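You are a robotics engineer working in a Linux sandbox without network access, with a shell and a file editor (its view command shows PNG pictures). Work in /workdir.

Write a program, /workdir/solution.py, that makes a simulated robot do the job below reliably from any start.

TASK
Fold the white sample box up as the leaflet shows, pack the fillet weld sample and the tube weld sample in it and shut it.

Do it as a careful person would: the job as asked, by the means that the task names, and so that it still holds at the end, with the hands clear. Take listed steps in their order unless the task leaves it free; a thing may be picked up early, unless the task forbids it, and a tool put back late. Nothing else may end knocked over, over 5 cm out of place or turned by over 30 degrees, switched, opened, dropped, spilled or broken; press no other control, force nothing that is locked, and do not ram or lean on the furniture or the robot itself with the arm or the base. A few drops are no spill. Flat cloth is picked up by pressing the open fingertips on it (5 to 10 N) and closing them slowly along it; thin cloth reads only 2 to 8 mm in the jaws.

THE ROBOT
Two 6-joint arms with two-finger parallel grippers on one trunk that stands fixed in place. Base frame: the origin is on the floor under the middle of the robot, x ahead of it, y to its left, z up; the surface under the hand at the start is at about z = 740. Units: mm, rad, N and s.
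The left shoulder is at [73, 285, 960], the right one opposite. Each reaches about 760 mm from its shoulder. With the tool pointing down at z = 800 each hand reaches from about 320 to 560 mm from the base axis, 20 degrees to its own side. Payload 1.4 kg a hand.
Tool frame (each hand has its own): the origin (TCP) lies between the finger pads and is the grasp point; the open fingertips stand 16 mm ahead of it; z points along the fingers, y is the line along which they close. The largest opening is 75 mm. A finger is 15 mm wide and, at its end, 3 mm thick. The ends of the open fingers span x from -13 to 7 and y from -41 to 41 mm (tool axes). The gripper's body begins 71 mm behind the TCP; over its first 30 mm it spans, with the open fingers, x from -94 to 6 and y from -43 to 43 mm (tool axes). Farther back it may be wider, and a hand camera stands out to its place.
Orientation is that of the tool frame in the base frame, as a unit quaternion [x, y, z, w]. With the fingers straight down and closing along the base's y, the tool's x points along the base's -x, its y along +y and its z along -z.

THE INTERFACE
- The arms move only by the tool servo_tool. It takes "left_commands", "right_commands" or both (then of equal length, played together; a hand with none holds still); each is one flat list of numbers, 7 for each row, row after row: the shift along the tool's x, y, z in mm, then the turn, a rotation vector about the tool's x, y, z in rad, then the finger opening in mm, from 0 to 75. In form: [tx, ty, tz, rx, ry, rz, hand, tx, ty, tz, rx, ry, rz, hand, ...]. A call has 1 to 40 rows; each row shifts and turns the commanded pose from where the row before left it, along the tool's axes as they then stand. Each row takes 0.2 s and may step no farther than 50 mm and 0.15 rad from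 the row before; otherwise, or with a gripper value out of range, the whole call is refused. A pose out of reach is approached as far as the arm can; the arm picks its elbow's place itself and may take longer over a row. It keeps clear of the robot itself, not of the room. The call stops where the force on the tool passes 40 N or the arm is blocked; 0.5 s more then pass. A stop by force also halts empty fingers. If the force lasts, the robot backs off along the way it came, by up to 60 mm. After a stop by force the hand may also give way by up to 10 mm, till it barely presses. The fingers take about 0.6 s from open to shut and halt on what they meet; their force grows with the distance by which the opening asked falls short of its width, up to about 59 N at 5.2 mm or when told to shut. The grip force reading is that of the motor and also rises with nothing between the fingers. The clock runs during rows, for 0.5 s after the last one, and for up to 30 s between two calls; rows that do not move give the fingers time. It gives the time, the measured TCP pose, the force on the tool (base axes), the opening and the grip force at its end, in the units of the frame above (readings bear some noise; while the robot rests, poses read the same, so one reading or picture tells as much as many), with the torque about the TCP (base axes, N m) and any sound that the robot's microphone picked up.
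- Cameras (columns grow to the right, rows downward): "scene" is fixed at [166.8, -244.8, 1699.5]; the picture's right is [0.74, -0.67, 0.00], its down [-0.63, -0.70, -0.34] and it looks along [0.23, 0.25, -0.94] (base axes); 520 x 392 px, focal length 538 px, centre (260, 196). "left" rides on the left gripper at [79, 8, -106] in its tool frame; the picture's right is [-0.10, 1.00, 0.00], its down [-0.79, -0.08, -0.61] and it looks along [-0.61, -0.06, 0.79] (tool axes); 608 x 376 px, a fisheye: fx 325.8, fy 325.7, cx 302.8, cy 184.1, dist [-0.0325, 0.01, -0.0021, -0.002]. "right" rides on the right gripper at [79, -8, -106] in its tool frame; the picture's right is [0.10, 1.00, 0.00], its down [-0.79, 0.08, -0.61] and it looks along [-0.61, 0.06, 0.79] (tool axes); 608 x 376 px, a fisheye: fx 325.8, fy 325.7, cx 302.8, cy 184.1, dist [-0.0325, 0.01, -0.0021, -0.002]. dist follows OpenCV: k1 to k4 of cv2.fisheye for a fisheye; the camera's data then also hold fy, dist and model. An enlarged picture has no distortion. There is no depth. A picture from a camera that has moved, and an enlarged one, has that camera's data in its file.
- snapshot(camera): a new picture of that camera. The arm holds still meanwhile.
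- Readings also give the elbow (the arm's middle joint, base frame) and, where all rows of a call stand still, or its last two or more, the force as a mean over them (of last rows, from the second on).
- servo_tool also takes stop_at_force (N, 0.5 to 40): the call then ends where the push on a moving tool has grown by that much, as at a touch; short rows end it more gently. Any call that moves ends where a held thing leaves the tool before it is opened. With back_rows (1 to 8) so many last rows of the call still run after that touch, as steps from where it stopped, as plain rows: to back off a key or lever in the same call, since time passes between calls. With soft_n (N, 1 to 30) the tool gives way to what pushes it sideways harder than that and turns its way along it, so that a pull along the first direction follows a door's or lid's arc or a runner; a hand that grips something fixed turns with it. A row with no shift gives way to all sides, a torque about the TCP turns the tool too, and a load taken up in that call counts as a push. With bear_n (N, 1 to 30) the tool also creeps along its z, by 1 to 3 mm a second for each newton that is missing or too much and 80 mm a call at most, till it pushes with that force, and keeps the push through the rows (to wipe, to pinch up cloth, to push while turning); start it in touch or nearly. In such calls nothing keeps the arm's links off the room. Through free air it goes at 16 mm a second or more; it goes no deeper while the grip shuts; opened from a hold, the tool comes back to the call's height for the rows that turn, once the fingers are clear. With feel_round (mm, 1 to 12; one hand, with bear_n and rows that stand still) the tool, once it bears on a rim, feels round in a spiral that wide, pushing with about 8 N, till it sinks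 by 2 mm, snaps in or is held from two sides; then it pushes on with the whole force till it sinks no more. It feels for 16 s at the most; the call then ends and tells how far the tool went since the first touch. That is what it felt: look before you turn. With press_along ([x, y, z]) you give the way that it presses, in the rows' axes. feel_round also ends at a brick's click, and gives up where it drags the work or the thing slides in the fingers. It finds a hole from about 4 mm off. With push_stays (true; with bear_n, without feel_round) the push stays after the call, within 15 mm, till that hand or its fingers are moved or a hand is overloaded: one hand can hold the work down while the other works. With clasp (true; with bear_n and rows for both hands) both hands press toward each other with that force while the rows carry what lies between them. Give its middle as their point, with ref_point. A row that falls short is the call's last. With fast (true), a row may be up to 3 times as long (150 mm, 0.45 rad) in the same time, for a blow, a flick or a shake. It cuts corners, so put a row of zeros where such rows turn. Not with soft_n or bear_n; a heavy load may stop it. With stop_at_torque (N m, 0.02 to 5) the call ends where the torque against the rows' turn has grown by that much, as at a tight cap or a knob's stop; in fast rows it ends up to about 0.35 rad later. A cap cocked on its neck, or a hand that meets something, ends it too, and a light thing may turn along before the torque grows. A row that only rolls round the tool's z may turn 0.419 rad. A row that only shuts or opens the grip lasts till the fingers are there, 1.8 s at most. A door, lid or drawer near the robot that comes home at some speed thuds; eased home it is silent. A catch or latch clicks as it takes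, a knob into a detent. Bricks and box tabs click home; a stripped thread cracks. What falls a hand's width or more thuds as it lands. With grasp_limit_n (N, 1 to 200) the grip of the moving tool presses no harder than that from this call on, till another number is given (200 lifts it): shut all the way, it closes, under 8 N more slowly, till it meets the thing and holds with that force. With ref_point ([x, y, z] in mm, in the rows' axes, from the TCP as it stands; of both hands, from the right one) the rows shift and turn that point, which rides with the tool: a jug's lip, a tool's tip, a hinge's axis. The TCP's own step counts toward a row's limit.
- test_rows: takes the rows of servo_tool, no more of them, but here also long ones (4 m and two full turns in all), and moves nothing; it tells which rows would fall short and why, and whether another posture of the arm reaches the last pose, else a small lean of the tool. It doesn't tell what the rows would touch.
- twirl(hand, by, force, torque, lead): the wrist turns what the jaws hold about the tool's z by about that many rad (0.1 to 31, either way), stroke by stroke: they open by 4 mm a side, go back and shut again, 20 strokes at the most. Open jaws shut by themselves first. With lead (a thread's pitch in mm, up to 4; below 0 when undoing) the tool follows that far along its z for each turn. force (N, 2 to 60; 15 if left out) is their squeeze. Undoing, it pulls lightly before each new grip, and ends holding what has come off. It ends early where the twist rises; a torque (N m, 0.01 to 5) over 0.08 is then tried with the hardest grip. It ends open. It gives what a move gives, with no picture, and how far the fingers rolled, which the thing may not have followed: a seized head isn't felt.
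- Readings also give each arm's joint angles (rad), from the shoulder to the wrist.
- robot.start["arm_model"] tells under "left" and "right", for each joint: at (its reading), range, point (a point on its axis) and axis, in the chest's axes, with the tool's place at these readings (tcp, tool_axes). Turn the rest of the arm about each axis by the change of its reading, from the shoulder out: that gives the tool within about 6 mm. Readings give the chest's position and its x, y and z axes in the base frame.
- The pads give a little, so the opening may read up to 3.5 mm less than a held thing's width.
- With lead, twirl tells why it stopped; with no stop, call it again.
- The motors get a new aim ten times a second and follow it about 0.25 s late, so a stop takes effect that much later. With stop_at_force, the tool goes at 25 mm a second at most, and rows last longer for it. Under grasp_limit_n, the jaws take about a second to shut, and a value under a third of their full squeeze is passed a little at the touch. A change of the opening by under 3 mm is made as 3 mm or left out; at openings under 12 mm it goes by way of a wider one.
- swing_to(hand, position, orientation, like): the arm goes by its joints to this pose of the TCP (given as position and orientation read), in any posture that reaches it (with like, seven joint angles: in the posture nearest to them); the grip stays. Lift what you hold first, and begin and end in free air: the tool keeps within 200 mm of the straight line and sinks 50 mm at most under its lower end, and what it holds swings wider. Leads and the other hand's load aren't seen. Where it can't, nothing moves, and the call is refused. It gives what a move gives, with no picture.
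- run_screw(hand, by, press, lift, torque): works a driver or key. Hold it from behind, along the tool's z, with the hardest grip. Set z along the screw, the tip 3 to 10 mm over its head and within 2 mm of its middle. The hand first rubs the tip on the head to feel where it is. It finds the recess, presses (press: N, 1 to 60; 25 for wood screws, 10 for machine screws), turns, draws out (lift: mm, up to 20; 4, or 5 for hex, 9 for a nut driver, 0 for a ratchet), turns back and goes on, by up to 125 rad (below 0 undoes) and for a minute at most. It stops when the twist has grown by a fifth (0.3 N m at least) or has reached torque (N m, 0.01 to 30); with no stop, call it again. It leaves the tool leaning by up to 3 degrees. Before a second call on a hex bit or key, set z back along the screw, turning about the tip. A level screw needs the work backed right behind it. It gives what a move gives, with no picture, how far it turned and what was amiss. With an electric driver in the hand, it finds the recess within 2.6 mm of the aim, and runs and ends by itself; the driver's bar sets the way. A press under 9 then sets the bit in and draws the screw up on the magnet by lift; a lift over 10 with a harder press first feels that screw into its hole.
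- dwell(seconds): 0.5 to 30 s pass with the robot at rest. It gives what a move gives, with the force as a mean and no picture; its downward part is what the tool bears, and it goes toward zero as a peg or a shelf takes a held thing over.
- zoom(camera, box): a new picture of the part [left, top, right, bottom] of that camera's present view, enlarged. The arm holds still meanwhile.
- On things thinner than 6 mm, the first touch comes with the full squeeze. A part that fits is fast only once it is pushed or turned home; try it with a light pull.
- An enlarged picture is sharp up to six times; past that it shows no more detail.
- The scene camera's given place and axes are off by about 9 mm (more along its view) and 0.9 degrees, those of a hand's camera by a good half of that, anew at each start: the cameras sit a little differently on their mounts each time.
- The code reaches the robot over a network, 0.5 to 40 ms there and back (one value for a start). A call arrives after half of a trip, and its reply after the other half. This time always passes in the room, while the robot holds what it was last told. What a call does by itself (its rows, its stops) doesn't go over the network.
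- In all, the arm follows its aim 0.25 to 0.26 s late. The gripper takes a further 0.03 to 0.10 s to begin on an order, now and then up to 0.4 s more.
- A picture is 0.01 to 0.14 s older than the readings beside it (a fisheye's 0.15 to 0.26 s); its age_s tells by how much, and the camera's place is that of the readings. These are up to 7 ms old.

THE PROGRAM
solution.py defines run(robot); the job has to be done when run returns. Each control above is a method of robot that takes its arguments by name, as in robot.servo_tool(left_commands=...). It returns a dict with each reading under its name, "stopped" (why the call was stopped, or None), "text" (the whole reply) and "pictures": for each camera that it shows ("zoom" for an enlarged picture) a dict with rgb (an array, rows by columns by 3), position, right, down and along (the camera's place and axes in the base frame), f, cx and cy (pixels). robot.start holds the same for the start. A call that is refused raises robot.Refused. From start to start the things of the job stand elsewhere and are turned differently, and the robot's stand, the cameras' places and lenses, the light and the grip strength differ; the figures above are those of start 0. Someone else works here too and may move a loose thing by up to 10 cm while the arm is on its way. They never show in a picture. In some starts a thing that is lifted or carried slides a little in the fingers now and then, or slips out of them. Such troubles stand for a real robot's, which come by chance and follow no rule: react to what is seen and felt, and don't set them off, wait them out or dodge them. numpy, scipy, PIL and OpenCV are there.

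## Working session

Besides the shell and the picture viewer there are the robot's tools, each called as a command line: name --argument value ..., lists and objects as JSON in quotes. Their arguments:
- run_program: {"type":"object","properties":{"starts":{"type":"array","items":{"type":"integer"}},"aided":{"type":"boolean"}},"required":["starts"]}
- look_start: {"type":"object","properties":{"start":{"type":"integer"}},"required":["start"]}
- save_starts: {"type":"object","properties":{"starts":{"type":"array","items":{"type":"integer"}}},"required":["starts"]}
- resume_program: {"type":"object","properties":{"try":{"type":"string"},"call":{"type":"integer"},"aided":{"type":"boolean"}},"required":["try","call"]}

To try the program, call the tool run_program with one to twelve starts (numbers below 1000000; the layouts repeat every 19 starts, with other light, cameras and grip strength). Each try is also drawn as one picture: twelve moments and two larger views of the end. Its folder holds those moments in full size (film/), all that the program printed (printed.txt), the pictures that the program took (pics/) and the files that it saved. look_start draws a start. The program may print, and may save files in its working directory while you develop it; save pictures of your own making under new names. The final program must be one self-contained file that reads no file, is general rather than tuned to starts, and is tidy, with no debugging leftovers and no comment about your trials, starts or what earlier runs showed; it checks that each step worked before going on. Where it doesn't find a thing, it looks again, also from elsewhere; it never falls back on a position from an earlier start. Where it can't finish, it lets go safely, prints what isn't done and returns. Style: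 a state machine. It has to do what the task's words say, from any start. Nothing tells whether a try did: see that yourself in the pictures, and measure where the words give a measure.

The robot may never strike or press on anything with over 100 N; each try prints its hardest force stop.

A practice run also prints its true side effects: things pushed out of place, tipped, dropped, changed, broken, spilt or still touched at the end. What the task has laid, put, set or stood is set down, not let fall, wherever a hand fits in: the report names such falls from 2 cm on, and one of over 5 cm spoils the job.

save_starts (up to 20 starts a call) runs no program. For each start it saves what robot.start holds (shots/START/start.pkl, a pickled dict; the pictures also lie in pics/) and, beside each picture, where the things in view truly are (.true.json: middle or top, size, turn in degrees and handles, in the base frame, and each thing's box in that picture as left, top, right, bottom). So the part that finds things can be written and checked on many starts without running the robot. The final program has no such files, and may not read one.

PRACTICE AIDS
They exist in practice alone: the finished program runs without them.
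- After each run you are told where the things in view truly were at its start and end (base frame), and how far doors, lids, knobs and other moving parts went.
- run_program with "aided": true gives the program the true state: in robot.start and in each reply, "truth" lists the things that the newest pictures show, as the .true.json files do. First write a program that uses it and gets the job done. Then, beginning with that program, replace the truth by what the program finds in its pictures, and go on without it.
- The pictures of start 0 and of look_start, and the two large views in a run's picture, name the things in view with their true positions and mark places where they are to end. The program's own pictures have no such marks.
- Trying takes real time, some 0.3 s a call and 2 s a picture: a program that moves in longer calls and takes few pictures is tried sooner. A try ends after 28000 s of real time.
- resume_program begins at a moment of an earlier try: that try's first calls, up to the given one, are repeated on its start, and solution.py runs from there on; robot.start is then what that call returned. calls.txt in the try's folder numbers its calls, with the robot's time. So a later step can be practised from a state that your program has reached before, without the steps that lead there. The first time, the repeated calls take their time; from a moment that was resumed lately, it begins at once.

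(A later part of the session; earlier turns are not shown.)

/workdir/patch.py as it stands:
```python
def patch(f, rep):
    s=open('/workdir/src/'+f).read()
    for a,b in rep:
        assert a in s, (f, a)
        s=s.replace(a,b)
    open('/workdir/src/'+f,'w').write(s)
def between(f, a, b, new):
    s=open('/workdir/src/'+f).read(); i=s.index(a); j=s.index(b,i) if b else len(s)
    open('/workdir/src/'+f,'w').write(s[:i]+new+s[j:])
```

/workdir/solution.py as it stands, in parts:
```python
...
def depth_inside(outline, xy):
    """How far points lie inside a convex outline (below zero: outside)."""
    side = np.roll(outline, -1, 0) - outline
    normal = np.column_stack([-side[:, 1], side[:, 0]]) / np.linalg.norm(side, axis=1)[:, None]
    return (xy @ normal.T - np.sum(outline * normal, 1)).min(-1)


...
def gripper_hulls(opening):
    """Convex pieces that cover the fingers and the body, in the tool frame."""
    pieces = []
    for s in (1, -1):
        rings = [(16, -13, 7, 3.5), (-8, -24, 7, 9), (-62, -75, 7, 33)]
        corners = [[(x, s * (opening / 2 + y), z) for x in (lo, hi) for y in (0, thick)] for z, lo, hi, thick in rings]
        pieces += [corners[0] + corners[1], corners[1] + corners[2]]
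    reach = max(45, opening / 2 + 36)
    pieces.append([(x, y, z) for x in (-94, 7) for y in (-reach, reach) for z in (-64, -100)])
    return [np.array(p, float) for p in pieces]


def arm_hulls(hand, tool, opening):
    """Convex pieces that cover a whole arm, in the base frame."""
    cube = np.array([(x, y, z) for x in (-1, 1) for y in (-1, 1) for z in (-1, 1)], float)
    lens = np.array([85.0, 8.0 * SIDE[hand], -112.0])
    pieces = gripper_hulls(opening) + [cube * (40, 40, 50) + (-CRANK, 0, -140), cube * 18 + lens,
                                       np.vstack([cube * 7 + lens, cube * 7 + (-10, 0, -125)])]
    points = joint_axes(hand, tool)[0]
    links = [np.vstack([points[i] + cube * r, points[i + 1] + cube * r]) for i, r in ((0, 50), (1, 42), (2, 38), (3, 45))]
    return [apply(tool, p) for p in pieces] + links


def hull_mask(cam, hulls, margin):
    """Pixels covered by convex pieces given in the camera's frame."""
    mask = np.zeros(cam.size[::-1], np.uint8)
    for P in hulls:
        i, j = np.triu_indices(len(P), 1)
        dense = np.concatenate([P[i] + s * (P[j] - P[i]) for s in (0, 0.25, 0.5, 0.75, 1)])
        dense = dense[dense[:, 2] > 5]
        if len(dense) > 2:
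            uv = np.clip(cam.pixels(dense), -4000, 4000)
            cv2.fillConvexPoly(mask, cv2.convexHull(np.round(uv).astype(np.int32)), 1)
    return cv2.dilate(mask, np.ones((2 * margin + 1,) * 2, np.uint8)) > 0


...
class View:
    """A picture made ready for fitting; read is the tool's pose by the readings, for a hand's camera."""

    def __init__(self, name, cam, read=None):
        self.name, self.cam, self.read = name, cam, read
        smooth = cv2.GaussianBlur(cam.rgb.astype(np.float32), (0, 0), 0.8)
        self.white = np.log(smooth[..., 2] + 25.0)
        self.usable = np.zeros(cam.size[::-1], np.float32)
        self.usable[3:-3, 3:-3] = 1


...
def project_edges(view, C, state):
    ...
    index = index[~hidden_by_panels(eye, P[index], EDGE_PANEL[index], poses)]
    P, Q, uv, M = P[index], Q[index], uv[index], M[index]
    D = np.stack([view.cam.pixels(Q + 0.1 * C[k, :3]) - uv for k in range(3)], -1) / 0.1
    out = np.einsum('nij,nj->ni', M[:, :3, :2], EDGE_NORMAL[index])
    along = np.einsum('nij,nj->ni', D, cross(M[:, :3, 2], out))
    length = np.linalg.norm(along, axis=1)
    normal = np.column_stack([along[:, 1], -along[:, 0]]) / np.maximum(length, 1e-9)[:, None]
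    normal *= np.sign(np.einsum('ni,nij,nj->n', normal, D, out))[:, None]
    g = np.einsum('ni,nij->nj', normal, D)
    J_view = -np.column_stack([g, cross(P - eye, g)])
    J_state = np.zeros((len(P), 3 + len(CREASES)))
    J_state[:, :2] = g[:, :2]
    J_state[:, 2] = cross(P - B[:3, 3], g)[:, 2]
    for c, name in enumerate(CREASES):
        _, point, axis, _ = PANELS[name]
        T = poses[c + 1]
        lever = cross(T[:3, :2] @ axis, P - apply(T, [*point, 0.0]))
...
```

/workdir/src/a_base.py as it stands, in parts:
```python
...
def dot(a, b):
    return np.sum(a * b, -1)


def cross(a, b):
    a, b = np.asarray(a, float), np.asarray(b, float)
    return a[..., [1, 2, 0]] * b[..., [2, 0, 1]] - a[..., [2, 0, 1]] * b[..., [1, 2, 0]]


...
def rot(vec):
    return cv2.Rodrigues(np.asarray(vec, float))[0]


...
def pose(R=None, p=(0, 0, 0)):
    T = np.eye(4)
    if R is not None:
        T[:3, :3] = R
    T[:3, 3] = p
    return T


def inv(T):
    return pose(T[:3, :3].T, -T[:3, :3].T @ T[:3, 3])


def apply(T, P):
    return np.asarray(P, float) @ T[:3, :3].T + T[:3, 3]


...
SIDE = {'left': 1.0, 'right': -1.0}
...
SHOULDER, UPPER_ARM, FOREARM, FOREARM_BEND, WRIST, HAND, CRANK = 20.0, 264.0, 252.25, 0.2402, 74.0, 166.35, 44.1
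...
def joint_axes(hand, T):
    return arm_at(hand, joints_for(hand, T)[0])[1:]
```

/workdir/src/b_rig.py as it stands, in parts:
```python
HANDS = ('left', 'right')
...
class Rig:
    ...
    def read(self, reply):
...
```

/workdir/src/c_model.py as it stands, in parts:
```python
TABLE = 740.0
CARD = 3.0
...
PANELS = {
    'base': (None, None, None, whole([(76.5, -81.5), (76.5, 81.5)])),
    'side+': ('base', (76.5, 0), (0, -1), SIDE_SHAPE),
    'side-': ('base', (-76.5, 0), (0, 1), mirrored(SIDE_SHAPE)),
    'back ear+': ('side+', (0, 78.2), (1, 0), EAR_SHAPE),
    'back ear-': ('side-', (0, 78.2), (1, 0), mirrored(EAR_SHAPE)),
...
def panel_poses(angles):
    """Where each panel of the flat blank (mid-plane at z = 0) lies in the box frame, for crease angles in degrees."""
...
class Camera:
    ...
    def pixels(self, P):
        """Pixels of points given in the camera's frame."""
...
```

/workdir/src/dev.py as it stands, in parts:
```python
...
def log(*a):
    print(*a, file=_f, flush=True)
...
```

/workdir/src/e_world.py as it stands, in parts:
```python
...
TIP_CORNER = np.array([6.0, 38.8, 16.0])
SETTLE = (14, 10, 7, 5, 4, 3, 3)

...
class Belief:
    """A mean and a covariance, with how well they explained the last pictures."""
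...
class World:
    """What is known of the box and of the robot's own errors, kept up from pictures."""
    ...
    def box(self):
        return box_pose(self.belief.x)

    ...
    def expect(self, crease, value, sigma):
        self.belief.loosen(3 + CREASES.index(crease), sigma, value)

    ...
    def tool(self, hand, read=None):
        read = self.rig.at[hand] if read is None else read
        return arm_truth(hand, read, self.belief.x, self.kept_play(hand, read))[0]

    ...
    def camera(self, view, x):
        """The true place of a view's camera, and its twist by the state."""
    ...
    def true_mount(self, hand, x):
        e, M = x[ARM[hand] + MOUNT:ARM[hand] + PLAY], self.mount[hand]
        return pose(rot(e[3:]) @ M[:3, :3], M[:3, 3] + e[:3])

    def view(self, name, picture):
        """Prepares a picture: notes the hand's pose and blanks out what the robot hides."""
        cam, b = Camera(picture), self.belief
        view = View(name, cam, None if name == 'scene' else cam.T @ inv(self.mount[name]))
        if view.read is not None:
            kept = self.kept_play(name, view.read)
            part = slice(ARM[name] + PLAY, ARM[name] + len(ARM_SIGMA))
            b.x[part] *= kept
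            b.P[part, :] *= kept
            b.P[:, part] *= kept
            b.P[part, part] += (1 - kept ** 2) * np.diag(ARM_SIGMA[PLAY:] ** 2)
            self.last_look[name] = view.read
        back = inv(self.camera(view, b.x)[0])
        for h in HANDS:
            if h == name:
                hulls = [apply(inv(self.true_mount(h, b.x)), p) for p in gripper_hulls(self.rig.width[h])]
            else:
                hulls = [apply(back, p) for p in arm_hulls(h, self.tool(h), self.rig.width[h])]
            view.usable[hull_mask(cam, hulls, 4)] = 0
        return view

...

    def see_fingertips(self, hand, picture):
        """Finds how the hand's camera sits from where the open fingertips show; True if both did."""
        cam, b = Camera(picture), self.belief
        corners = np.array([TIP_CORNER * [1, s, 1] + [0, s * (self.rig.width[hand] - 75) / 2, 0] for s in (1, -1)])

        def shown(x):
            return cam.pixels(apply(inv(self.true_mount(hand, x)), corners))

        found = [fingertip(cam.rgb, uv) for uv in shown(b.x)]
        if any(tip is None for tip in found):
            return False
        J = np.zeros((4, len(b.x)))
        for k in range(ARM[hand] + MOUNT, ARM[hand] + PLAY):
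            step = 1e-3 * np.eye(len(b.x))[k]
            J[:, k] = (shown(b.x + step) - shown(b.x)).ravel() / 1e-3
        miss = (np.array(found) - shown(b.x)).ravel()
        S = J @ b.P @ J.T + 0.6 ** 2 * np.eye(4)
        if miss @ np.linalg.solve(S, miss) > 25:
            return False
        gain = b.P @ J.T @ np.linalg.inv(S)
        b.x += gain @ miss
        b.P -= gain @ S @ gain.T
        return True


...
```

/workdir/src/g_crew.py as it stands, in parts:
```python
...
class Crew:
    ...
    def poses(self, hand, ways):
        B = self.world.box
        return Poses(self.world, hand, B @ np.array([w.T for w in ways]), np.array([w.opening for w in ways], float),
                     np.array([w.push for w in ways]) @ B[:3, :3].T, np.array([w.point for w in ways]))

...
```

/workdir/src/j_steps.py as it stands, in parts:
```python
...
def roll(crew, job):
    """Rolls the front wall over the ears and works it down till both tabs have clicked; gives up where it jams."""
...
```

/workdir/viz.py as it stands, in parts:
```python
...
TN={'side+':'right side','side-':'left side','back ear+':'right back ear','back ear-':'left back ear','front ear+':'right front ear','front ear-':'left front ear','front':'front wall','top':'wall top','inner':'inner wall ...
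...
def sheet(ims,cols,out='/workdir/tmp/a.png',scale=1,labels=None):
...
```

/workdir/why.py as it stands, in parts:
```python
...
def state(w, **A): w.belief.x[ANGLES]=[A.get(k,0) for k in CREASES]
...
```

View /workdir/tmp/a.png

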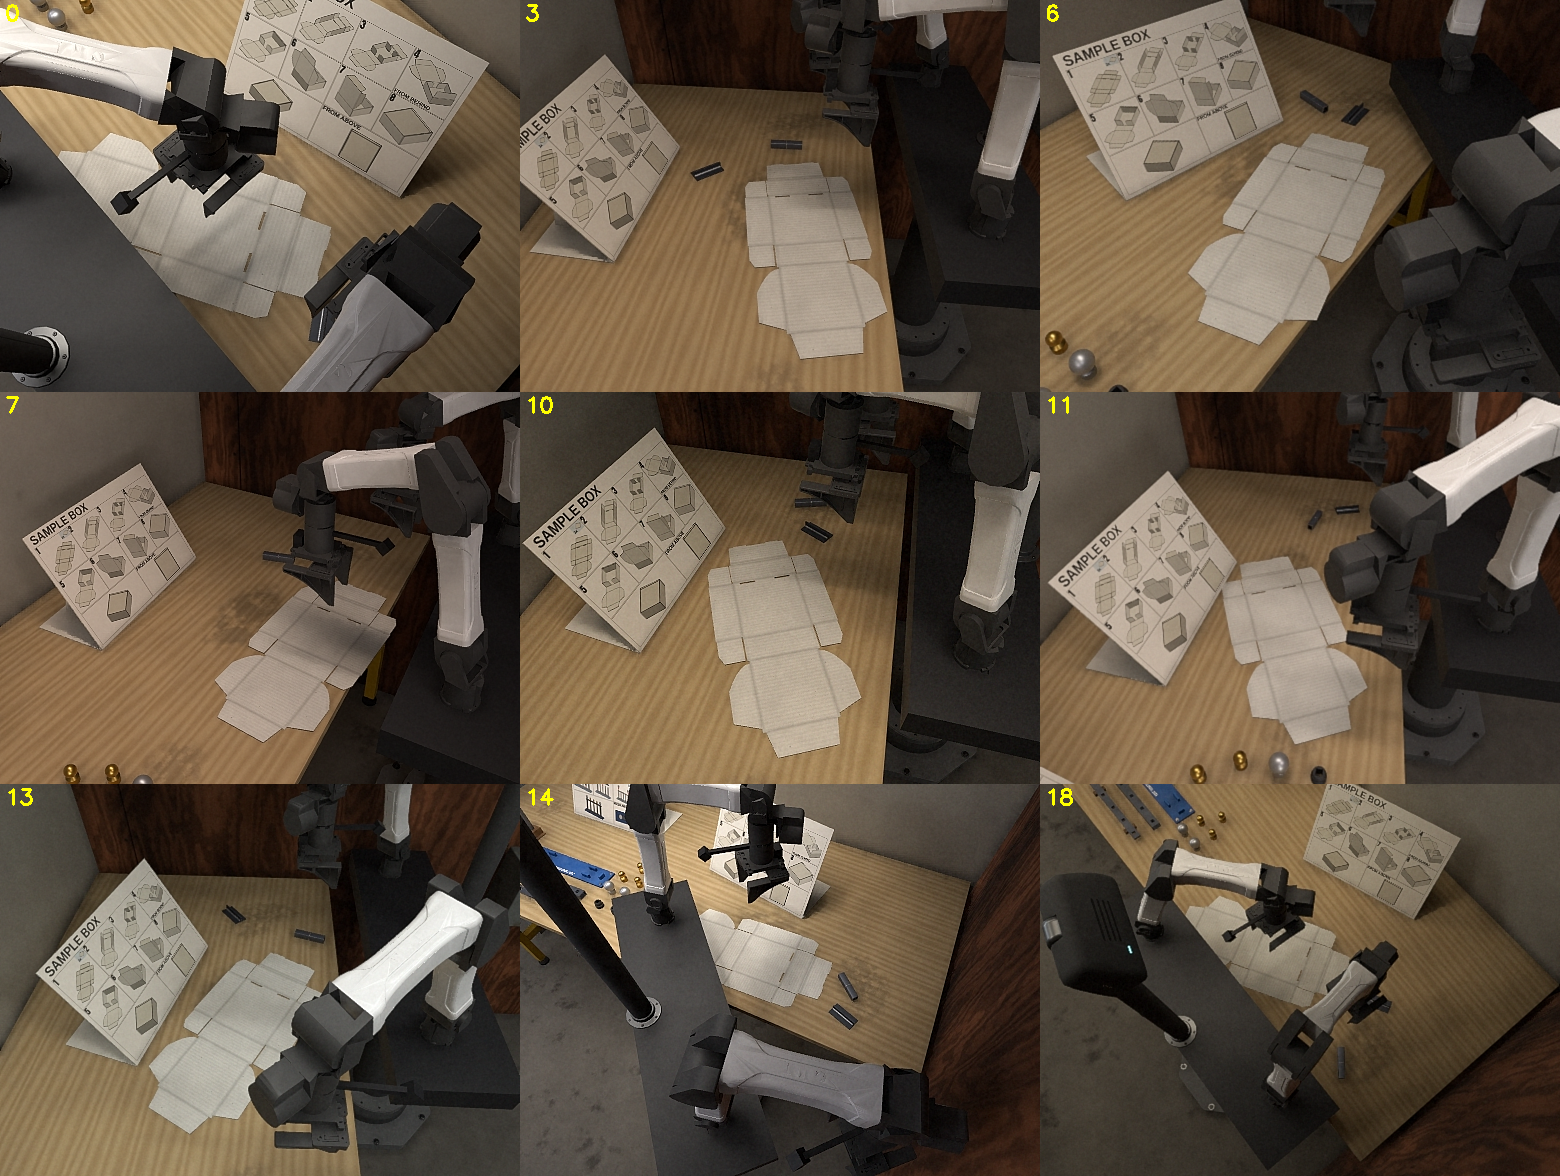

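```bash
cd /workdir; cat src/a_base.py | sed -n 1,126p | grep -n "^def \|^[A-Z_, ]* = " ; cat src/f_plan.py; ls runs/063_start1/d*.pkl | wc -l; ls runs/*/d*.pkl | wc -l; cat > /tmp/m.py <<'EOF'
import sys; sys.path.insert(0,'/workdir')
from viz import *
fs=[f for r in ('063','064','068') for f in sorted(glob.glob('/workdir/runs/%s*/d*_[lr]*.pkl'%r))]
print(len(fs))
ims=[];lab=[]
for f in fs[8::max(1,len(fs)//7)][:6]:
    d=pickle.load(open(f,'rb')); rgb=d['pic']['rgb']
    s=cv2.GaussianBlur(rgb.astype(np.float32),(0,0),0.8)
    c=np.log((s[...,2]+6)/(s[...,0]+6))
    g=np.clip((c+1.0)*255,0,255).astype(np.uint8)
    ims+=[rgb,np.dstack([g]*3)];lab+=[f[14:], '']
sheet(ims,4,scale=0.75,labels=lab)
EOF
python3 /tmp/m.py
```

```text
8:LENGTHWISE, CROSSWISE, UP = np.eye(3)
11:def unit(v):
16:def dot(a, b):
20:def cross(a, b):
25:def level(azimuth):
29:def tipped(out, angle):
35:def rot(vec):
39:def about(axis, degrees):
43:def rotvec(R):
47:def pose(R=None, p=(0, 0, 0)):
48:    T = np.eye(4)
55:def inv(T):
59:def apply(T, P):
63:def aim(along, closing):
70:def blend(A, B, s):
75:def wrap(a):
79:SIDE = {'left': 1.0, 'right': -1.0}
80:JOINT_LOW = np.array([-2.583, -1.536, 0.035, -1.536, 0.035, -2.059])
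81:JOINT_HIGH = np.array([3.019, 2.059, 3.054, 1.536, 3.107, 2.059])
82:ROOT = np.array([60.0, 300.0, 960.0])
83:SHOULDER, UPPER_ARM, FOREARM, FOREARM_BEND, WRIST, HAND, CRANK = 20.0, 264.0, 252.25, 0.2402, 74.0, 166.35, 44.1
86:def joints_for(hand, T):
105:def arm_at(hand, q):
118:    T = np.zeros(q.shape[:-1] + (4, 4))
125:def joint_axes(hand, T):


# Balls (x, y, z, radius) round one finger and round the gripper in the tool frame, and round the wrist at its knuckle.
FINGER_BALLS = np.array([(7, -9, 4, 5), (-4, 9, -3, 10), (0, 20, -58, 8), (-36, 16, -46, 9), (-58, 28, -78, 7)], float)
GRIPPER_BALLS = np.array([(x, s * y, z, r) for x, y, z, r in ((-15, 43, -94, 11), (-51, 33, -101, 8), (-98, 30, -74, 11))
                          for s in (1, -1)] + [(-44, 0, -152, 30), (-54, 11, -159, 35), (88, 3, -129, 13), (40, 0, -116, 11)], float)
WRIST_BALLS = np.array([(73, 0, 0, 36), (53, 0, -43, 30), (8, 0, -64, 50)], float)
FOREARM_STOPS = np.array([0.2, 0.4, 0.6, 0.8, 1.0])
RADII = np.concatenate([FINGER_BALLS[:, 3], FINGER_BALLS[:, 3], GRIPPER_BALLS[:, 3], WRIST_BALLS[:, 3], [26, 26, 26, 30, 40]])
PAST_FINGERS = slice(2 * len(FINGER_BALLS), None)
PLATFORM = np.array([[-100.0, -450.0, 823.0], [164.0, 450.0, 865.0]])
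LENS = np.array([82.0, 0.0, -116.0])
AMPLE, TRUNK_MARGIN = 25.0, 12.0


def arm_balls(hand, q, opening):
    T, points, axes = arm_at(hand, q)
    shift = np.asarray(opening)[..., None, None] * [0, 0.5, 0] + np.zeros(q.shape[:-1] + (1, 3))
    local = np.concatenate([(FINGER_BALLS[:, :3] + shift) * [1, s, 1] for s in (1, -1)]
                           + [GRIPPER_BALLS[:, :3] * [1, SIDE[hand], 1] + 0 * shift], -2)
    elbow, wrist, knuckle = (points[..., k, None, :] for k in (2, 3, 4))
    ahead = -SIDE[hand] * axes[..., 4, None, :]
    return np.concatenate([local @ np.swapaxes(T[..., :3, :3], -1, -2) + T[..., None, :3, 3],
                           knuckle - WRIST_BALLS[:, :1] * ahead + WRIST_BALLS[:, 2:3] * (knuckle - wrist) / WRIST,
                           wrist + FOREARM_STOPS[:, None] * (elbow - wrist)], -2)


def outside(excess):
    """The distance from a box, given how far a point lies beyond each pair of its faces."""
    return np.linalg.norm(np.maximum(excess, 0), axis=-1) + np.minimum(excess.max(-1), 0)


def trunk_gap(balls):
    platform = outside(np.maximum(PLATFORM[0] - balls, balls - PLATFORM[1]))
    post = outside(np.stack([np.hypot(balls[..., 0] - ROOT[0], np.abs(balls[..., 1]) - ROOT[1]) - 57,
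                             np.maximum(balls[..., 2] - 1023, 880 - balls[..., 2])], -1))
    return (np.minimum(platform, post) - RADII).min(-1)


def arms_gap(one, other):
    """The least gap between one arm along its whole way and each pose of the other."""
    a = one.reshape(-1, 3)
    square = dot(a, a) + dot(other, other)[..., None] - 2 * other @ a.T
    gaps = np.sqrt(np.maximum(square, 0)) - np.tile(RADII, len(a) // len(RADII))
    return (gaps.min(-1) - RADII).min(-1) + 6


def gripper_gap(points, opening):
    """How far points in the tool frame are from the fingers, the gripper's body and its camera."""
    x, y, z = np.moveaxis(points, -1, 0)
    across = np.abs(y) - opening / 2
    back, thick = np.interp(z, (-62, -8, 16), (-75, -24, -13)), np.interp(z, (-62, -8, 16), (33, 9, 3.5))
    finger = np.maximum.reduce([x - 7, 0.8 * (back - x), -across, 0.93 * (across - thick), z - 16, -62 - z])
    body = np.maximum.reduce([x - 7, -94 - x, np.abs(y) - np.maximum(45, opening / 2 + 36), z + 62, -200 - z])
    return np.minimum.reduce([finger, body, np.linalg.norm(points - LENS, axis=-1) - 24])


def panel_points(outline, spacing=9.0):
    low, high = outline.min(0), outline.max(0)
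    grid = np.stack(np.meshgrid(*(np.linspace(a, b, 2 + int((b - a) / spacing)) for a, b in zip(low, high))), -1).reshape(-1, 2)
    flat = np.vstack([grid[depth_inside(outline, grid) > -0.1], outline])
    return np.column_stack([flat, np.zeros(len(flat))])


PANEL_POINTS = dict(zip(NAMES, map(panel_points, OUTLINES)))


def card_points(angles, but=()):
    """Points on the panels that stand up from the table, in the box frame."""
    points = np.vstack([apply(T, PANEL_POINTS[name]) for name, T in panel_poses(angles).items() if name not in but])
    return points[points[:, 2] > 6]


def arm_room(world, hand, T):
    """A quick measure of the room that an arm has at poses, by its reach, its joints' ends and the trunk."""
    q, stretch = world.joints(hand, T)
    room = np.minimum.reduce([4 * stretch, np.degrees(q[:, 2] - FOREARM_BEND) - 5, spare_turn(q)])
    near = (room > 0) & (T[:, 0, 3] < 360)
    room[near] = np.minimum(room[near], trunk_gap(arm_balls(hand, q[near], 30.0)) - TRUNK_MARGIN)
    return room


class Poses:
    """Poses of one hand in the base frame, with how much room the arm has at each."""

    def __init__(self, world, hand, T, opening, push, point=TIP):
        self.hand, self.T, self.opening = hand, T, opening + np.zeros(len(T))
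        self.q, stretch = world.joints(hand, T)
        asked = loaded(hand, self.q, push + np.zeros((len(T), 3)), point)
        self.read, self.asked = arm_balls(hand, self.q, self.opening), arm_balls(hand, asked, self.opening)
        self.true = arm_balls(hand, joints_for(hand, T)[0], self.opening)
        bend = np.minimum(self.q[:, 2], asked[:, 2]) - FOREARM_BEND
        offset = np.linalg.norm(self.asked[:, 0] - self.read[:, 0], axis=1)
        self.room = np.minimum.reduce([4 * stretch, np.degrees(bend) - 5, spare_turn(self.q), spare_turn(asked) + 4,
                                       (MOST_OFFSET + 35 - offset) / 2, np.where(T[:, 2, :3] @ TIP + T[:, 2, 3] > TABLE - 3, np.inf, 0),
                                       np.minimum(trunk_gap(self.read), trunk_gap(self.asked)) - TRUNK_MARGIN,
                                       (self.true[:, :, 2] - RADII - TABLE)[:, PAST_FINGERS].min(1)])

    def pick(self, index):
        part = copy.copy(self)
        for name, value in vars(self).items():
            setattr(part, name, value if name == 'hand' else value[index])
        return part

    def gap_to(self, points, ease=0.0):
        """The room left to these points of the base frame; ease is added for light things that are meant to be near."""
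        if not len(points):
            return np.full(len(self.T), AMPLE)
        local = (points - self.T[:, None, :3, 3]) @ self.T[:, :3, :3]
        arm, radii = self.true[:, -10:], RADII[-10:]
        square = dot(points, points) + dot(arm, arm)[..., None] - 2 * arm @ points.T
        gap = np.minimum(gripper_gap(local, self.opening[:, None]).min(1), (np.sqrt(np.abs(square.min(-1))) - radii).min(1))
        return gap + ease

    def gap_from(self, other):
        """The room between each of these poses and all of the other hand's."""
        return np.minimum(arms_gap(other.asked, self.asked) - 10, arms_gap(other.true, self.true) - 14)


def tightness(room):
    """What little room costs; none at all rules a pose out."""
    return np.where(room > 0, np.maximum(AMPLE - room, 0) ** 2 / AMPLE, np.inf)
39
457
67
```

View /workdir/tmp/a.png

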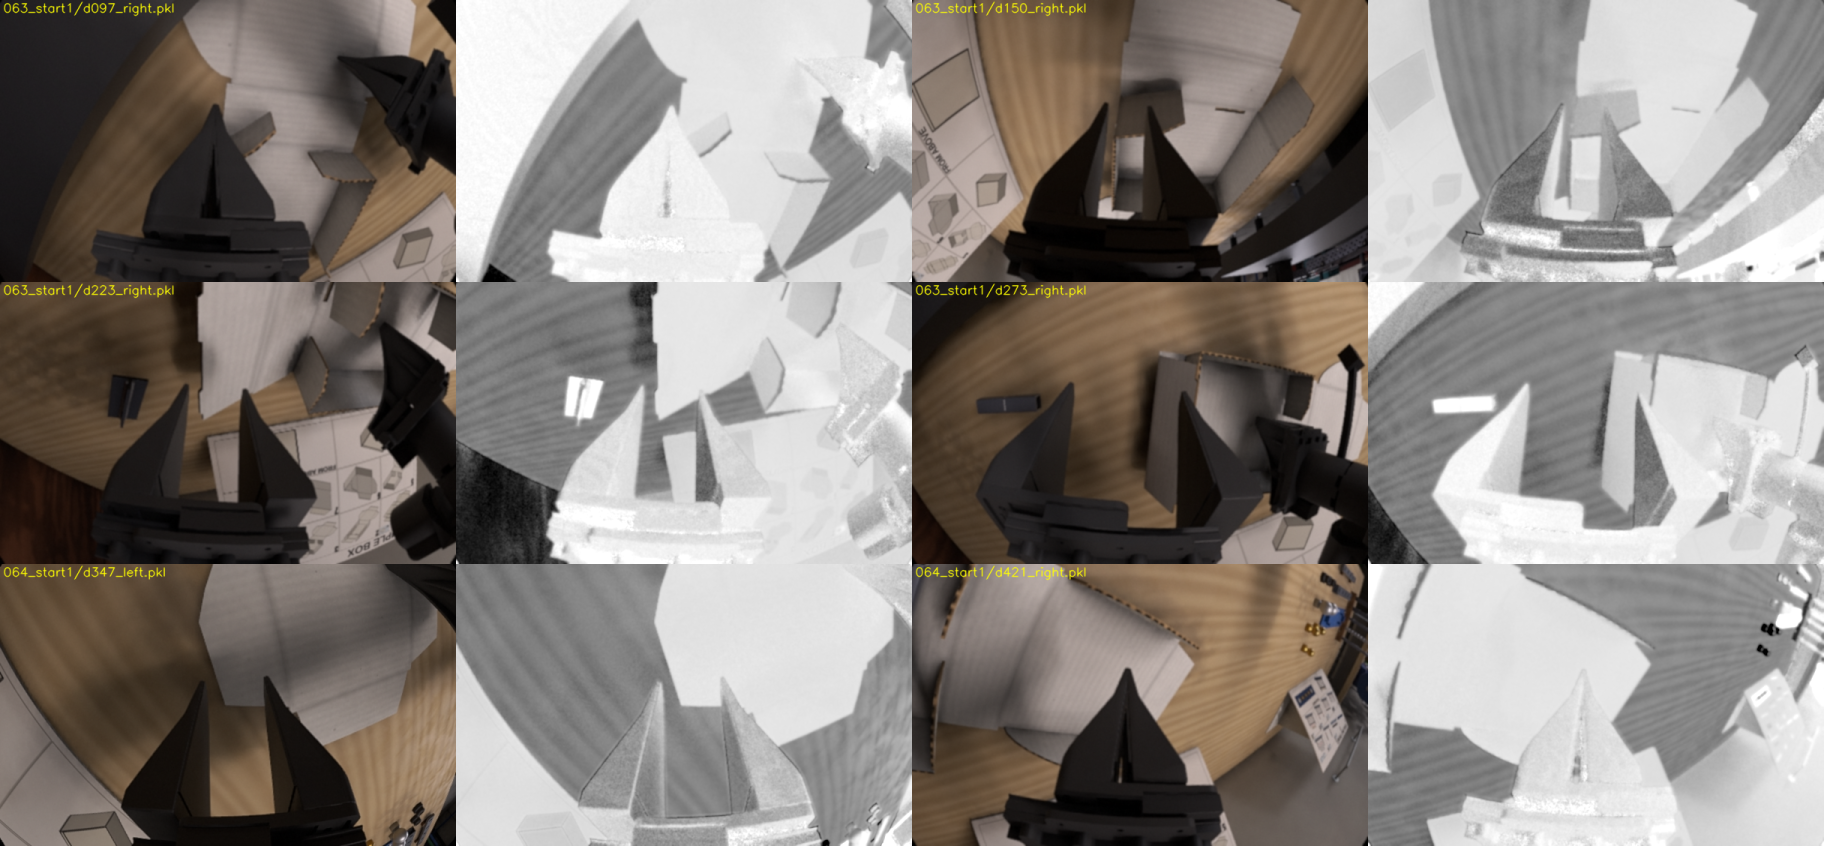

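```bash
cd /workdir; cp -r src src_bak_066; cat > src/d_fit.py <<'EOF'


NAMES = list(PANELS)
CREASES = NAMES[1:]
SLOTS = [[(s * 24.0, -77.0), (s * 24.0, -72.4), (s * 60.8, -72.4), (s * 60.8, -77.0)] for s in (1, -1)]
TABS = [(-59.0, -26.0), (26.0, 59.0)]
PLATFORM = np.array([[-100.0, -450.0, 823.0], [164.0, 450.0, 865.0]])
CUBE = np.array(list(itertools.product((-1.0, 1.0), repeat=3)))


def anticlockwise(points):
    p = np.array(points, float)
    area = np.sum(p[:, 0] * np.roll(p[:, 1], -1) - p[:, 1] * np.roll(p[:, 0], -1))
    return p if area > 0 else p[::-1]


def half_planes(outline):
    side = np.roll(outline, -1, 0) - outline
    normal = np.column_stack([-side[:, 1], side[:, 0]]) / np.linalg.norm(side, axis=1)[:, None]
    return normal.T, np.sum(outline * normal, 1)


OUTLINES = [anticlockwise(PANELS[n][3]) for n in NAMES]
BOUNDS = [half_planes(outline) for outline in OUTLINES]


def depth_inside(bounds, xy):
    """How far points lie inside a convex outline (below zero: outside)."""
    return (xy @ bounds[0] - bounds[1]).min(-1)


def edge_samples(spacing=3.5):
    """Points along the panels' outlines and the slots: panel, place, outward normal, whether the card is cut there, and loop."""
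    loops = list(enumerate(OUTLINES)) + [(0, anticlockwise(s)[::-1]) for s in SLOTS]
    samples = []
    for number, (k, loop) in enumerate(loops):
        for a, b in zip(loop, np.roll(loop, -1, 0)):
            length = np.linalg.norm(b - a)
            count = max(1, int(length / spacing))
            out = np.array([b[1] - a[1], a[0] - b[0]]) / length
            for p in a + np.outer((np.arange(count) + 0.5) / count, b - a):
                cut = not any(depth_inside(bounds, p + 0.6 * out) > 0 for j, bounds in enumerate(BOUNDS) if j != k)
                tab = NAMES[k] == 'inner' and out[1] < -0.9 and any(lo < p[0] < hi for lo, hi in TABS)
                samples.append((k, p + 2.5 * tab * out, out, cut, number))
    return map(np.array, zip(*samples))


EDGE_PANEL, EDGE_PLACE, EDGE_NORMAL, EDGE_CUT, EDGE_LOOP = edge_samples()


def moved_by(crease, name):
    while name is not None and name != crease:
        name = PANELS[name][0]
    return name == crease


MOVED = np.array([[moved_by(c, n) for n in NAMES] for c in CREASES])


def hidden_by_panels(eye, points, own, poses):
    hidden = np.zeros(len(points), bool)
    for k, T in enumerate(poses):
        e, p = (eye - T[:3, 3]) @ T[:3, :3], (points - T[:3, 3]) @ T[:3, :3]
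        crossing = (e[2] * p[:, 2] < 0) & (np.abs(p[:, 2]) > 0.3) & (own != k)
        if crossing.any():
            s = e[2] / (e[2] - p[crossing, 2])
            hidden[crossing] |= depth_inside(BOUNDS[k], e[:2] + s[:, None] * (p[crossing, :2] - e[:2])) > -1.5
    return hidden


def gripper_hulls(opening):
    """Convex pieces that cover the fingers and the body, in the tool frame."""
    pieces = []
    for s in (1, -1):
        rings = [(16, -13, 7, 3.5), (-8, -24, 7, 9), (-62, -75, 7, 33)]
        corners = [[(x, s * (opening / 2 + y), z) for x in (lo, hi) for y in (0, thick)] for z, lo, hi, thick in rings]
        pieces += [corners[0] + corners[1], corners[1] + corners[2]]
    reach = max(45, opening / 2 + 36)
    pieces.append([(x, y, z) for x in (-94, 7) for y in (-reach, reach) for z in (-64, -100)])
    return [np.array(p, float) for p in pieces]


def arm_hulls(hand, tool, opening):
    """Convex pieces that cover a whole arm, in the base frame."""
    lens = np.array([85.0, 8.0 * SIDE[hand], -112.0])
    pieces = gripper_hulls(opening) + [CUBE * (40, 40, 50) + (-CRANK, 0, -140), CUBE * 18 + lens,
                                       np.vstack([CUBE * 7 + lens, CUBE * 7 + (-10, 0, -125)])]
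    points = joint_axes(hand, tool)[0]
    links = [np.vstack([points[i] + CUBE * r, points[i + 1] + CUBE * r]) for i, r in ((0, 50), (1, 42), (2, 38), (3, 45))]
    return [apply(tool, p) for p in pieces] + links


def trunk_hulls():
    """The platform, in short pieces that stay convex in a fisheye."""
    half = (PLATFORM[1] - PLATFORM[0]) / [2, 12, 2]
    return [CUBE * half + PLATFORM.mean(0) + (0, half[1] * k, 0) for k in range(-5, 6, 2)]


def hull_mask(cam, hulls, margin=0):
    """Pixels covered by convex pieces given in the camera's frame."""
    mask = np.zeros(cam.size[::-1], np.uint8)
    for P in hulls:
        i, j = np.triu_indices(len(P), 1)
        dense = np.concatenate([P[i] + s * (P[j] - P[i]) for s in (0, 0.25, 0.5, 0.75, 1)])
        dense = dense[dense[:, 2] > 5]
        if len(dense) > 2:
            uv = np.clip(cam.pixels(dense), -4000, 4000)
            cv2.fillConvexPoly(mask, cv2.convexHull(np.round(uv).astype(np.int32)), 1)
    return cv2.dilate(mask, np.ones((2 * margin + 1,) * 2, np.uint8)) > 0


def sample(image, uv):
    uv = np.asarray(uv, np.float32)
    flat = uv.reshape(-1, 2)
    grid = np.concatenate([flat, np.zeros((256 - len(flat) % 256, 2), np.float32)]).reshape(-1, 256, 2)
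    out = cv2.remap(image, grid[..., 0], grid[..., 1], cv2.INTER_LINEAR, borderMode=cv2.BORDER_REPLICATE)
    return out.reshape(-1, *image.shape[2:])[:len(flat)].reshape(uv.shape[:-1] + image.shape[2:])


class View:
    """A picture made ready for fitting; read is the tool's pose by the readings, for a hand's camera.

    White is the share of blue in the light: card has more than wood and than its own cut edges, in shadow too."""

    def __init__(self, name, cam, read=None):
        self.name, self.cam, self.read = name, cam, read
        self.light = np.log(cv2.GaussianBlur(cam.rgb.astype(np.float32), (0, 0), 1.0) + 6)
        self.white = self.light[..., 2] - self.light[..., 0]
        self.usable = np.zeros(cam.size[::-1], np.float32)
        self.usable[3:-3, 3:-3] = 1


def box_pose(x):
    return pose(rot([0, 0, x[2]]), [x[0], x[1], TABLE])


class Edges:
    """The box's edges that should show in a view from C: those before the table, and cut ones that face the camera."""

    def __init__(self, view, C, state):
        self.view, self.eye, self.box = view, C[:3, 3], box_pose(state)
        self.poses = self.box @ np.array(list(panel_poses(dict(zip(CREASES, state[3:]))).values()))
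        face = np.sign(dot(self.eye - self.poses[:, :3, 3], self.poses[:, :3, 2]))[EDGE_PANEL]
        M = self.poses[EDGE_PANEL]
        P = dot(M[:, :3, :3], np.column_stack([EDGE_PLACE, CARD / 2 * face])[:, None]) + M[:, :3, 3]
        Q = (P - self.eye) @ C[:3, :3]
        uv = view.cam.pixels(Q)
        self.card = np.zeros_like(view.usable)
        for k in range(len(NAMES)):
            if Q[EDGE_LOOP == k, 2].max() > 10:
                cv2.fillPoly(self.card, [np.clip(uv[EDGE_LOOP == k] * 4, -16000, 16000).astype(np.int32)], 1.0, shift=2)
        index = np.flatnonzero((Q[:, 2] > 10) & (sample(view.usable, uv) > 0.99))
        Q, uv, M = Q[index], uv[index], M[index]
        D = np.stack([view.cam.pixels(Q + 0.1 * C[k, :3]) - uv for k in range(3)], -1) / 0.1
        out = dot(M[:, :3, :2], EDGE_NORMAL[index, None])
        along = dot(D, cross(M[:, :3, 2], out)[:, None])
        length = np.linalg.norm(along, axis=1)
        normal = np.column_stack([along[:, 1], -along[:, 0]]) / np.maximum(length, 1e-9)[:, None]
        normal *= np.sign(dot(normal, dot(D, out[:, None])))[:, None]
        slope = np.einsum('ni,nij->nj', normal, D)
        cut_width = -CARD * face[index] * dot(slope, M[:, :3, 2]) * EDGE_CUT[index]
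        inside, outside = (sample(self.card, uv + step * normal) for step in (-3, 4))
        weight = np.minimum(1.0, length) * inside * np.maximum(1 - outside, np.clip(cut_width / 1.5 - 0.7, 0, 1))
        keep = np.flatnonzero(weight > 0.1)
        keep = keep[~hidden_by_panels(self.eye, P[index[keep]], EDGE_PANEL[index[keep]], self.poses)]
        self.panel, self.points = EDGE_PANEL[index[keep]], P[index[keep]]
        self.uv, self.normal, self.slope, self.weight = uv[keep], normal[keep], slope[keep], weight[keep]

    def by_camera(self):
        """How the edges shift across themselves in the picture with a twist of the camera."""
        return -np.column_stack([self.slope, cross(self.points - self.eye, self.slope)])

    def by_box(self):
        """How they shift with the box's place and its creases."""
        columns = [self.slope[:, 0], self.slope[:, 1], cross(self.points - self.box[:3, 3], self.slope)[:, 2]]
        for moved, name, T in zip(MOVED, CREASES, self.poses[1:]):
            point, axis = PANELS[name][1:3]
            lever = cross(T[:3, :2] @ axis, self.points - apply(T, [*point, 0.0]))
            columns.append(dot(lever, self.slope) * moved[self.panel] * math.pi / 180)
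        return np.column_stack(columns)

    def nearest(self, reach):
        """For each edge, how far off a drop in whiteness is found, and how surely."""
        line = self.uv[:, None] + np.arange(-reach - 2.5, reach + 3)[:, None] * self.normal[:, None]
        white, usable = sample(self.view.white, line), sample(self.view.usable, line) > 0.99
        drop = (white[:, :-3] - white[:, 3:]) * usable[:, :-3] * usable[:, 3:]
        offsets, mid = np.arange(-reach, reach + 1), drop[:, 1:-1]
        peak = (mid >= drop[:, :-2]) & (mid > drop[:, 2:])
        merit = peak * np.clip(mid / 0.1 - 0.5, 0, 1.5) * np.exp(-0.5 * (offsets / (0.7 * reach)) ** 2)
        best, n = merit.argmax(1), np.arange(len(merit))
        a, b, c = drop[n, best], drop[n, best + 1], drop[n, best + 2]
        found = merit[n, best] > 0
        return offsets[best] + 0.5 * (a - c) / np.minimum(a - 2 * b + c, -1e-6) * found, np.clip(b / 0.08 - 0.6, 0, 1) * found

    def hits(self, within):
        shift, strength = self.nearest(math.ceil(2 * within))
        return self.weight * strength * np.exp(-0.5 * (shift / within) ** 2)
EOF
cat > /tmp/p.py <<'EOF'
import sys; sys.path.insert(0, '/workdir')
from patch import *
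patch('f_plan.py', [("PLATFORM = np.array([[-100.0, -450.0, 823.0], [164.0, 450.0, 865.0]])\n", ""), ("depth_inside(outline, grid)", "depth_inside(half_planes(outline), grid)")])
s = open('/workdir/src/e_world.py').read()
a = s.index("        back = inv(self.camera(view, b.x)[0])"); b = s.index("    def see_fingertips")
s = s[:a] + '''        self.blank_out(view)
        return view

    def blank_out(self, view):
        x = self.belief.x
        back = inv(self.camera(view, x)[0])
        hulls = [apply(back, p) for p in trunk_hulls()]
        for h in HANDS:
            if h == view.name:
                hulls += [apply(inv(self.true_mount(h, x)), p) for p in gripper_hulls(self.rig.width[h])]
            else:
                hulls += [apply(back, p) for p in arm_hulls(h, self.tool(h), self.rig.width[h])]
        view.usable[hull_mask(view.cam, hulls, 4)] = 0

    def edges(self, view, x):
        """The edges in a view for a state, and how they shift with it."""
        C, twist = self.camera(view, x)
        edges = Edges(view, C, x[:17])
        J = edges.by_camera() @ twist
        J[:, :17] += edges.by_box()
        return edges, J

    def fit(self, views, prior, start=None, reaches=SETTLE, without=()):
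        """The belief after laying the model's edges on those in the views; panels that some creases move may be left out."""
        x = (prior.x if start is None else start).copy()
        root = np.linalg.cholesky(prior.P + 1e-12 * np.eye(len(x)))
        counted = ~MOVED[[CREASES.index(name) for name in without]].any(0)
        for reach in reaches:
            rows = []
            for view in views:
                edges, J = self.edges(view, x)
                shift, strength = edges.nearest(reach)
                rows.append((J @ root, shift, strength * edges.weight * counted[edges.panel]))
            J, shift, weight = (np.concatenate(part) for part in zip(*rows))
            pull, step = np.linalg.solve(root, prior.x - x), np.zeros(len(x))
            for width in (0.6 * reach, 0.4 * reach, 0.25 * reach):
                w = weight / (1 + ((shift - J @ step) / max(width, 1.5)) ** 2) ** 2 / (2.0 + 0.3 * reach * reach)
                information = np.eye(len(x)) + (J.T * w) @ J
                step = np.linalg.solve(information, pull + J.T @ (w * shift))
            x += root @ step
        result = Belief(x, root @ np.linalg.solve(information, root.T))
        result.P = (result.P + result.P.T) / 2
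        for view in views:
            edges = Edges(view, self.camera(view, x)[0], x[:17])
            result.seen += np.bincount(edges.panel, edges.weight, len(NAMES)) * counted
            result.matched += np.bincount(edges.panel, edges.hits(1.5), len(NAMES)) * counted
        result.share = result.matched.sum() / max(result.seen.sum(), 1.0)
        result.score = result.matched.sum() - 0.4 * result.seen.sum() - 0.5 * np.sum(np.linalg.solve(root, x - prior.x) ** 2)
        return result

''' + s[b:]
s = s.replace("SETTLE = (14, 10, 7, 5, 4, 3, 3)", "SETTLE = (24, 16, 10, 7, 5, 3, 3)")
open('/workdir/src/e_world.py', 'w').write(s)
EOF
python3 /tmp/p.py
cat > pv.py <<'EOF'
from viz import *
import time
class FR: pass
def load(f):
    d = pickle.load(open(f, 'rb')); rig = FR(); rig.at, rig.width = d['at'], d['width']
    w = World(rig); w.belief = Belief(d['x'], d['P']); w.last_look = dict(d['last_look'])
    for k, v in TN.items():
        if v in d['truth']: w.expect(k, d['truth'][v]['now'], 1.0)
    return d, w
def overlay(w, v, x, s=1):
    e = Edges(v, w.camera(v, x)[0], x[:17]); h = e.hits(1.5) / e.weight
    im = cv2.resize(np.clip(v.cam.rgb * (190 / np.percentile(v.cam.rgb, 97)), 0, 255).astype(np.uint8), None, fx=s, fy=s)
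    for p, k in zip(e.uv, h): cv2.circle(im, tuple(int(u) for u in (p + .5) * s), 1, (0, 255, 0) if k > 0.5 else (255, 0, 0), -1)
    return im
EOF
cat > t30.py <<'EOF'
from pv import *
fs=[f for r in ('063','064','068') for f in sorted(glob.glob('/workdir/runs/%s*/d*_[lr]*.pkl'%r))]
res=[]
for f in fs:
    d,w=load(f); t=time.time(); v=w.view(d['cam'],d['pic']); r=w.fit([v],w.belief); t=time.time()-t
    b=d['truth'].get('white sample box')
    res.append((r.share,f,r.seen.sum(),overlay(w,v,r.x),t,(r.x[:3]*[1,1,57.3]-[*b['centre'][:2],b['yaw']]) if b else 0))
print(' '.join('%.2f/%d'%(r[0],r[2]) for r in res)); print('time',np.mean([r[4] for r in res]))
res.sort(key=lambda r:r[0])
sheet([r[3] for r in res[:9]],3,labels=['%s %.2f %s'%(r[1][14:-4],r[0],r[5]) for r in res[:9]],scale=0.9)
EOF
python3 t30.py
```

```text
0.89/158 0.78/239 0.90/275 0.93/164 0.84/222 0.70/236 0.86/257 0.89/300 0.77/130 0.46/165 0.75/227 0.94/234 0.86/206 0.77/189 0.82/193 0.86/164 0.80/190 0.78/212 0.76/202 0.87/172 0.96/115 0.92/190 0.96/114 0.10/122 0.87/231 0.54/184 0.79/181 0.86/327 0.80/179 0.83/225 0.93/215 0.90/216 0.91/268 0.75/128 0.85/197 0.76/185 0.78/204 0.00/0 0.77/184 0.07/60 0.80/232 0.59/298 0.72/246 0.91/145 0.98/96 0.95/107 0.99/96 0.75/181 0.78/245 0.67/278 0.88/136 0.98/93 0.83/150 0.83/204 0.83/204 0.81/146 0.82/136 0.83/192 0.77/336 0.79/206 0.77/206 0.72/201 0.82/221 0.81/239 0.81/153 0.48/171 0.47/205
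time 0.034440033471406395
```

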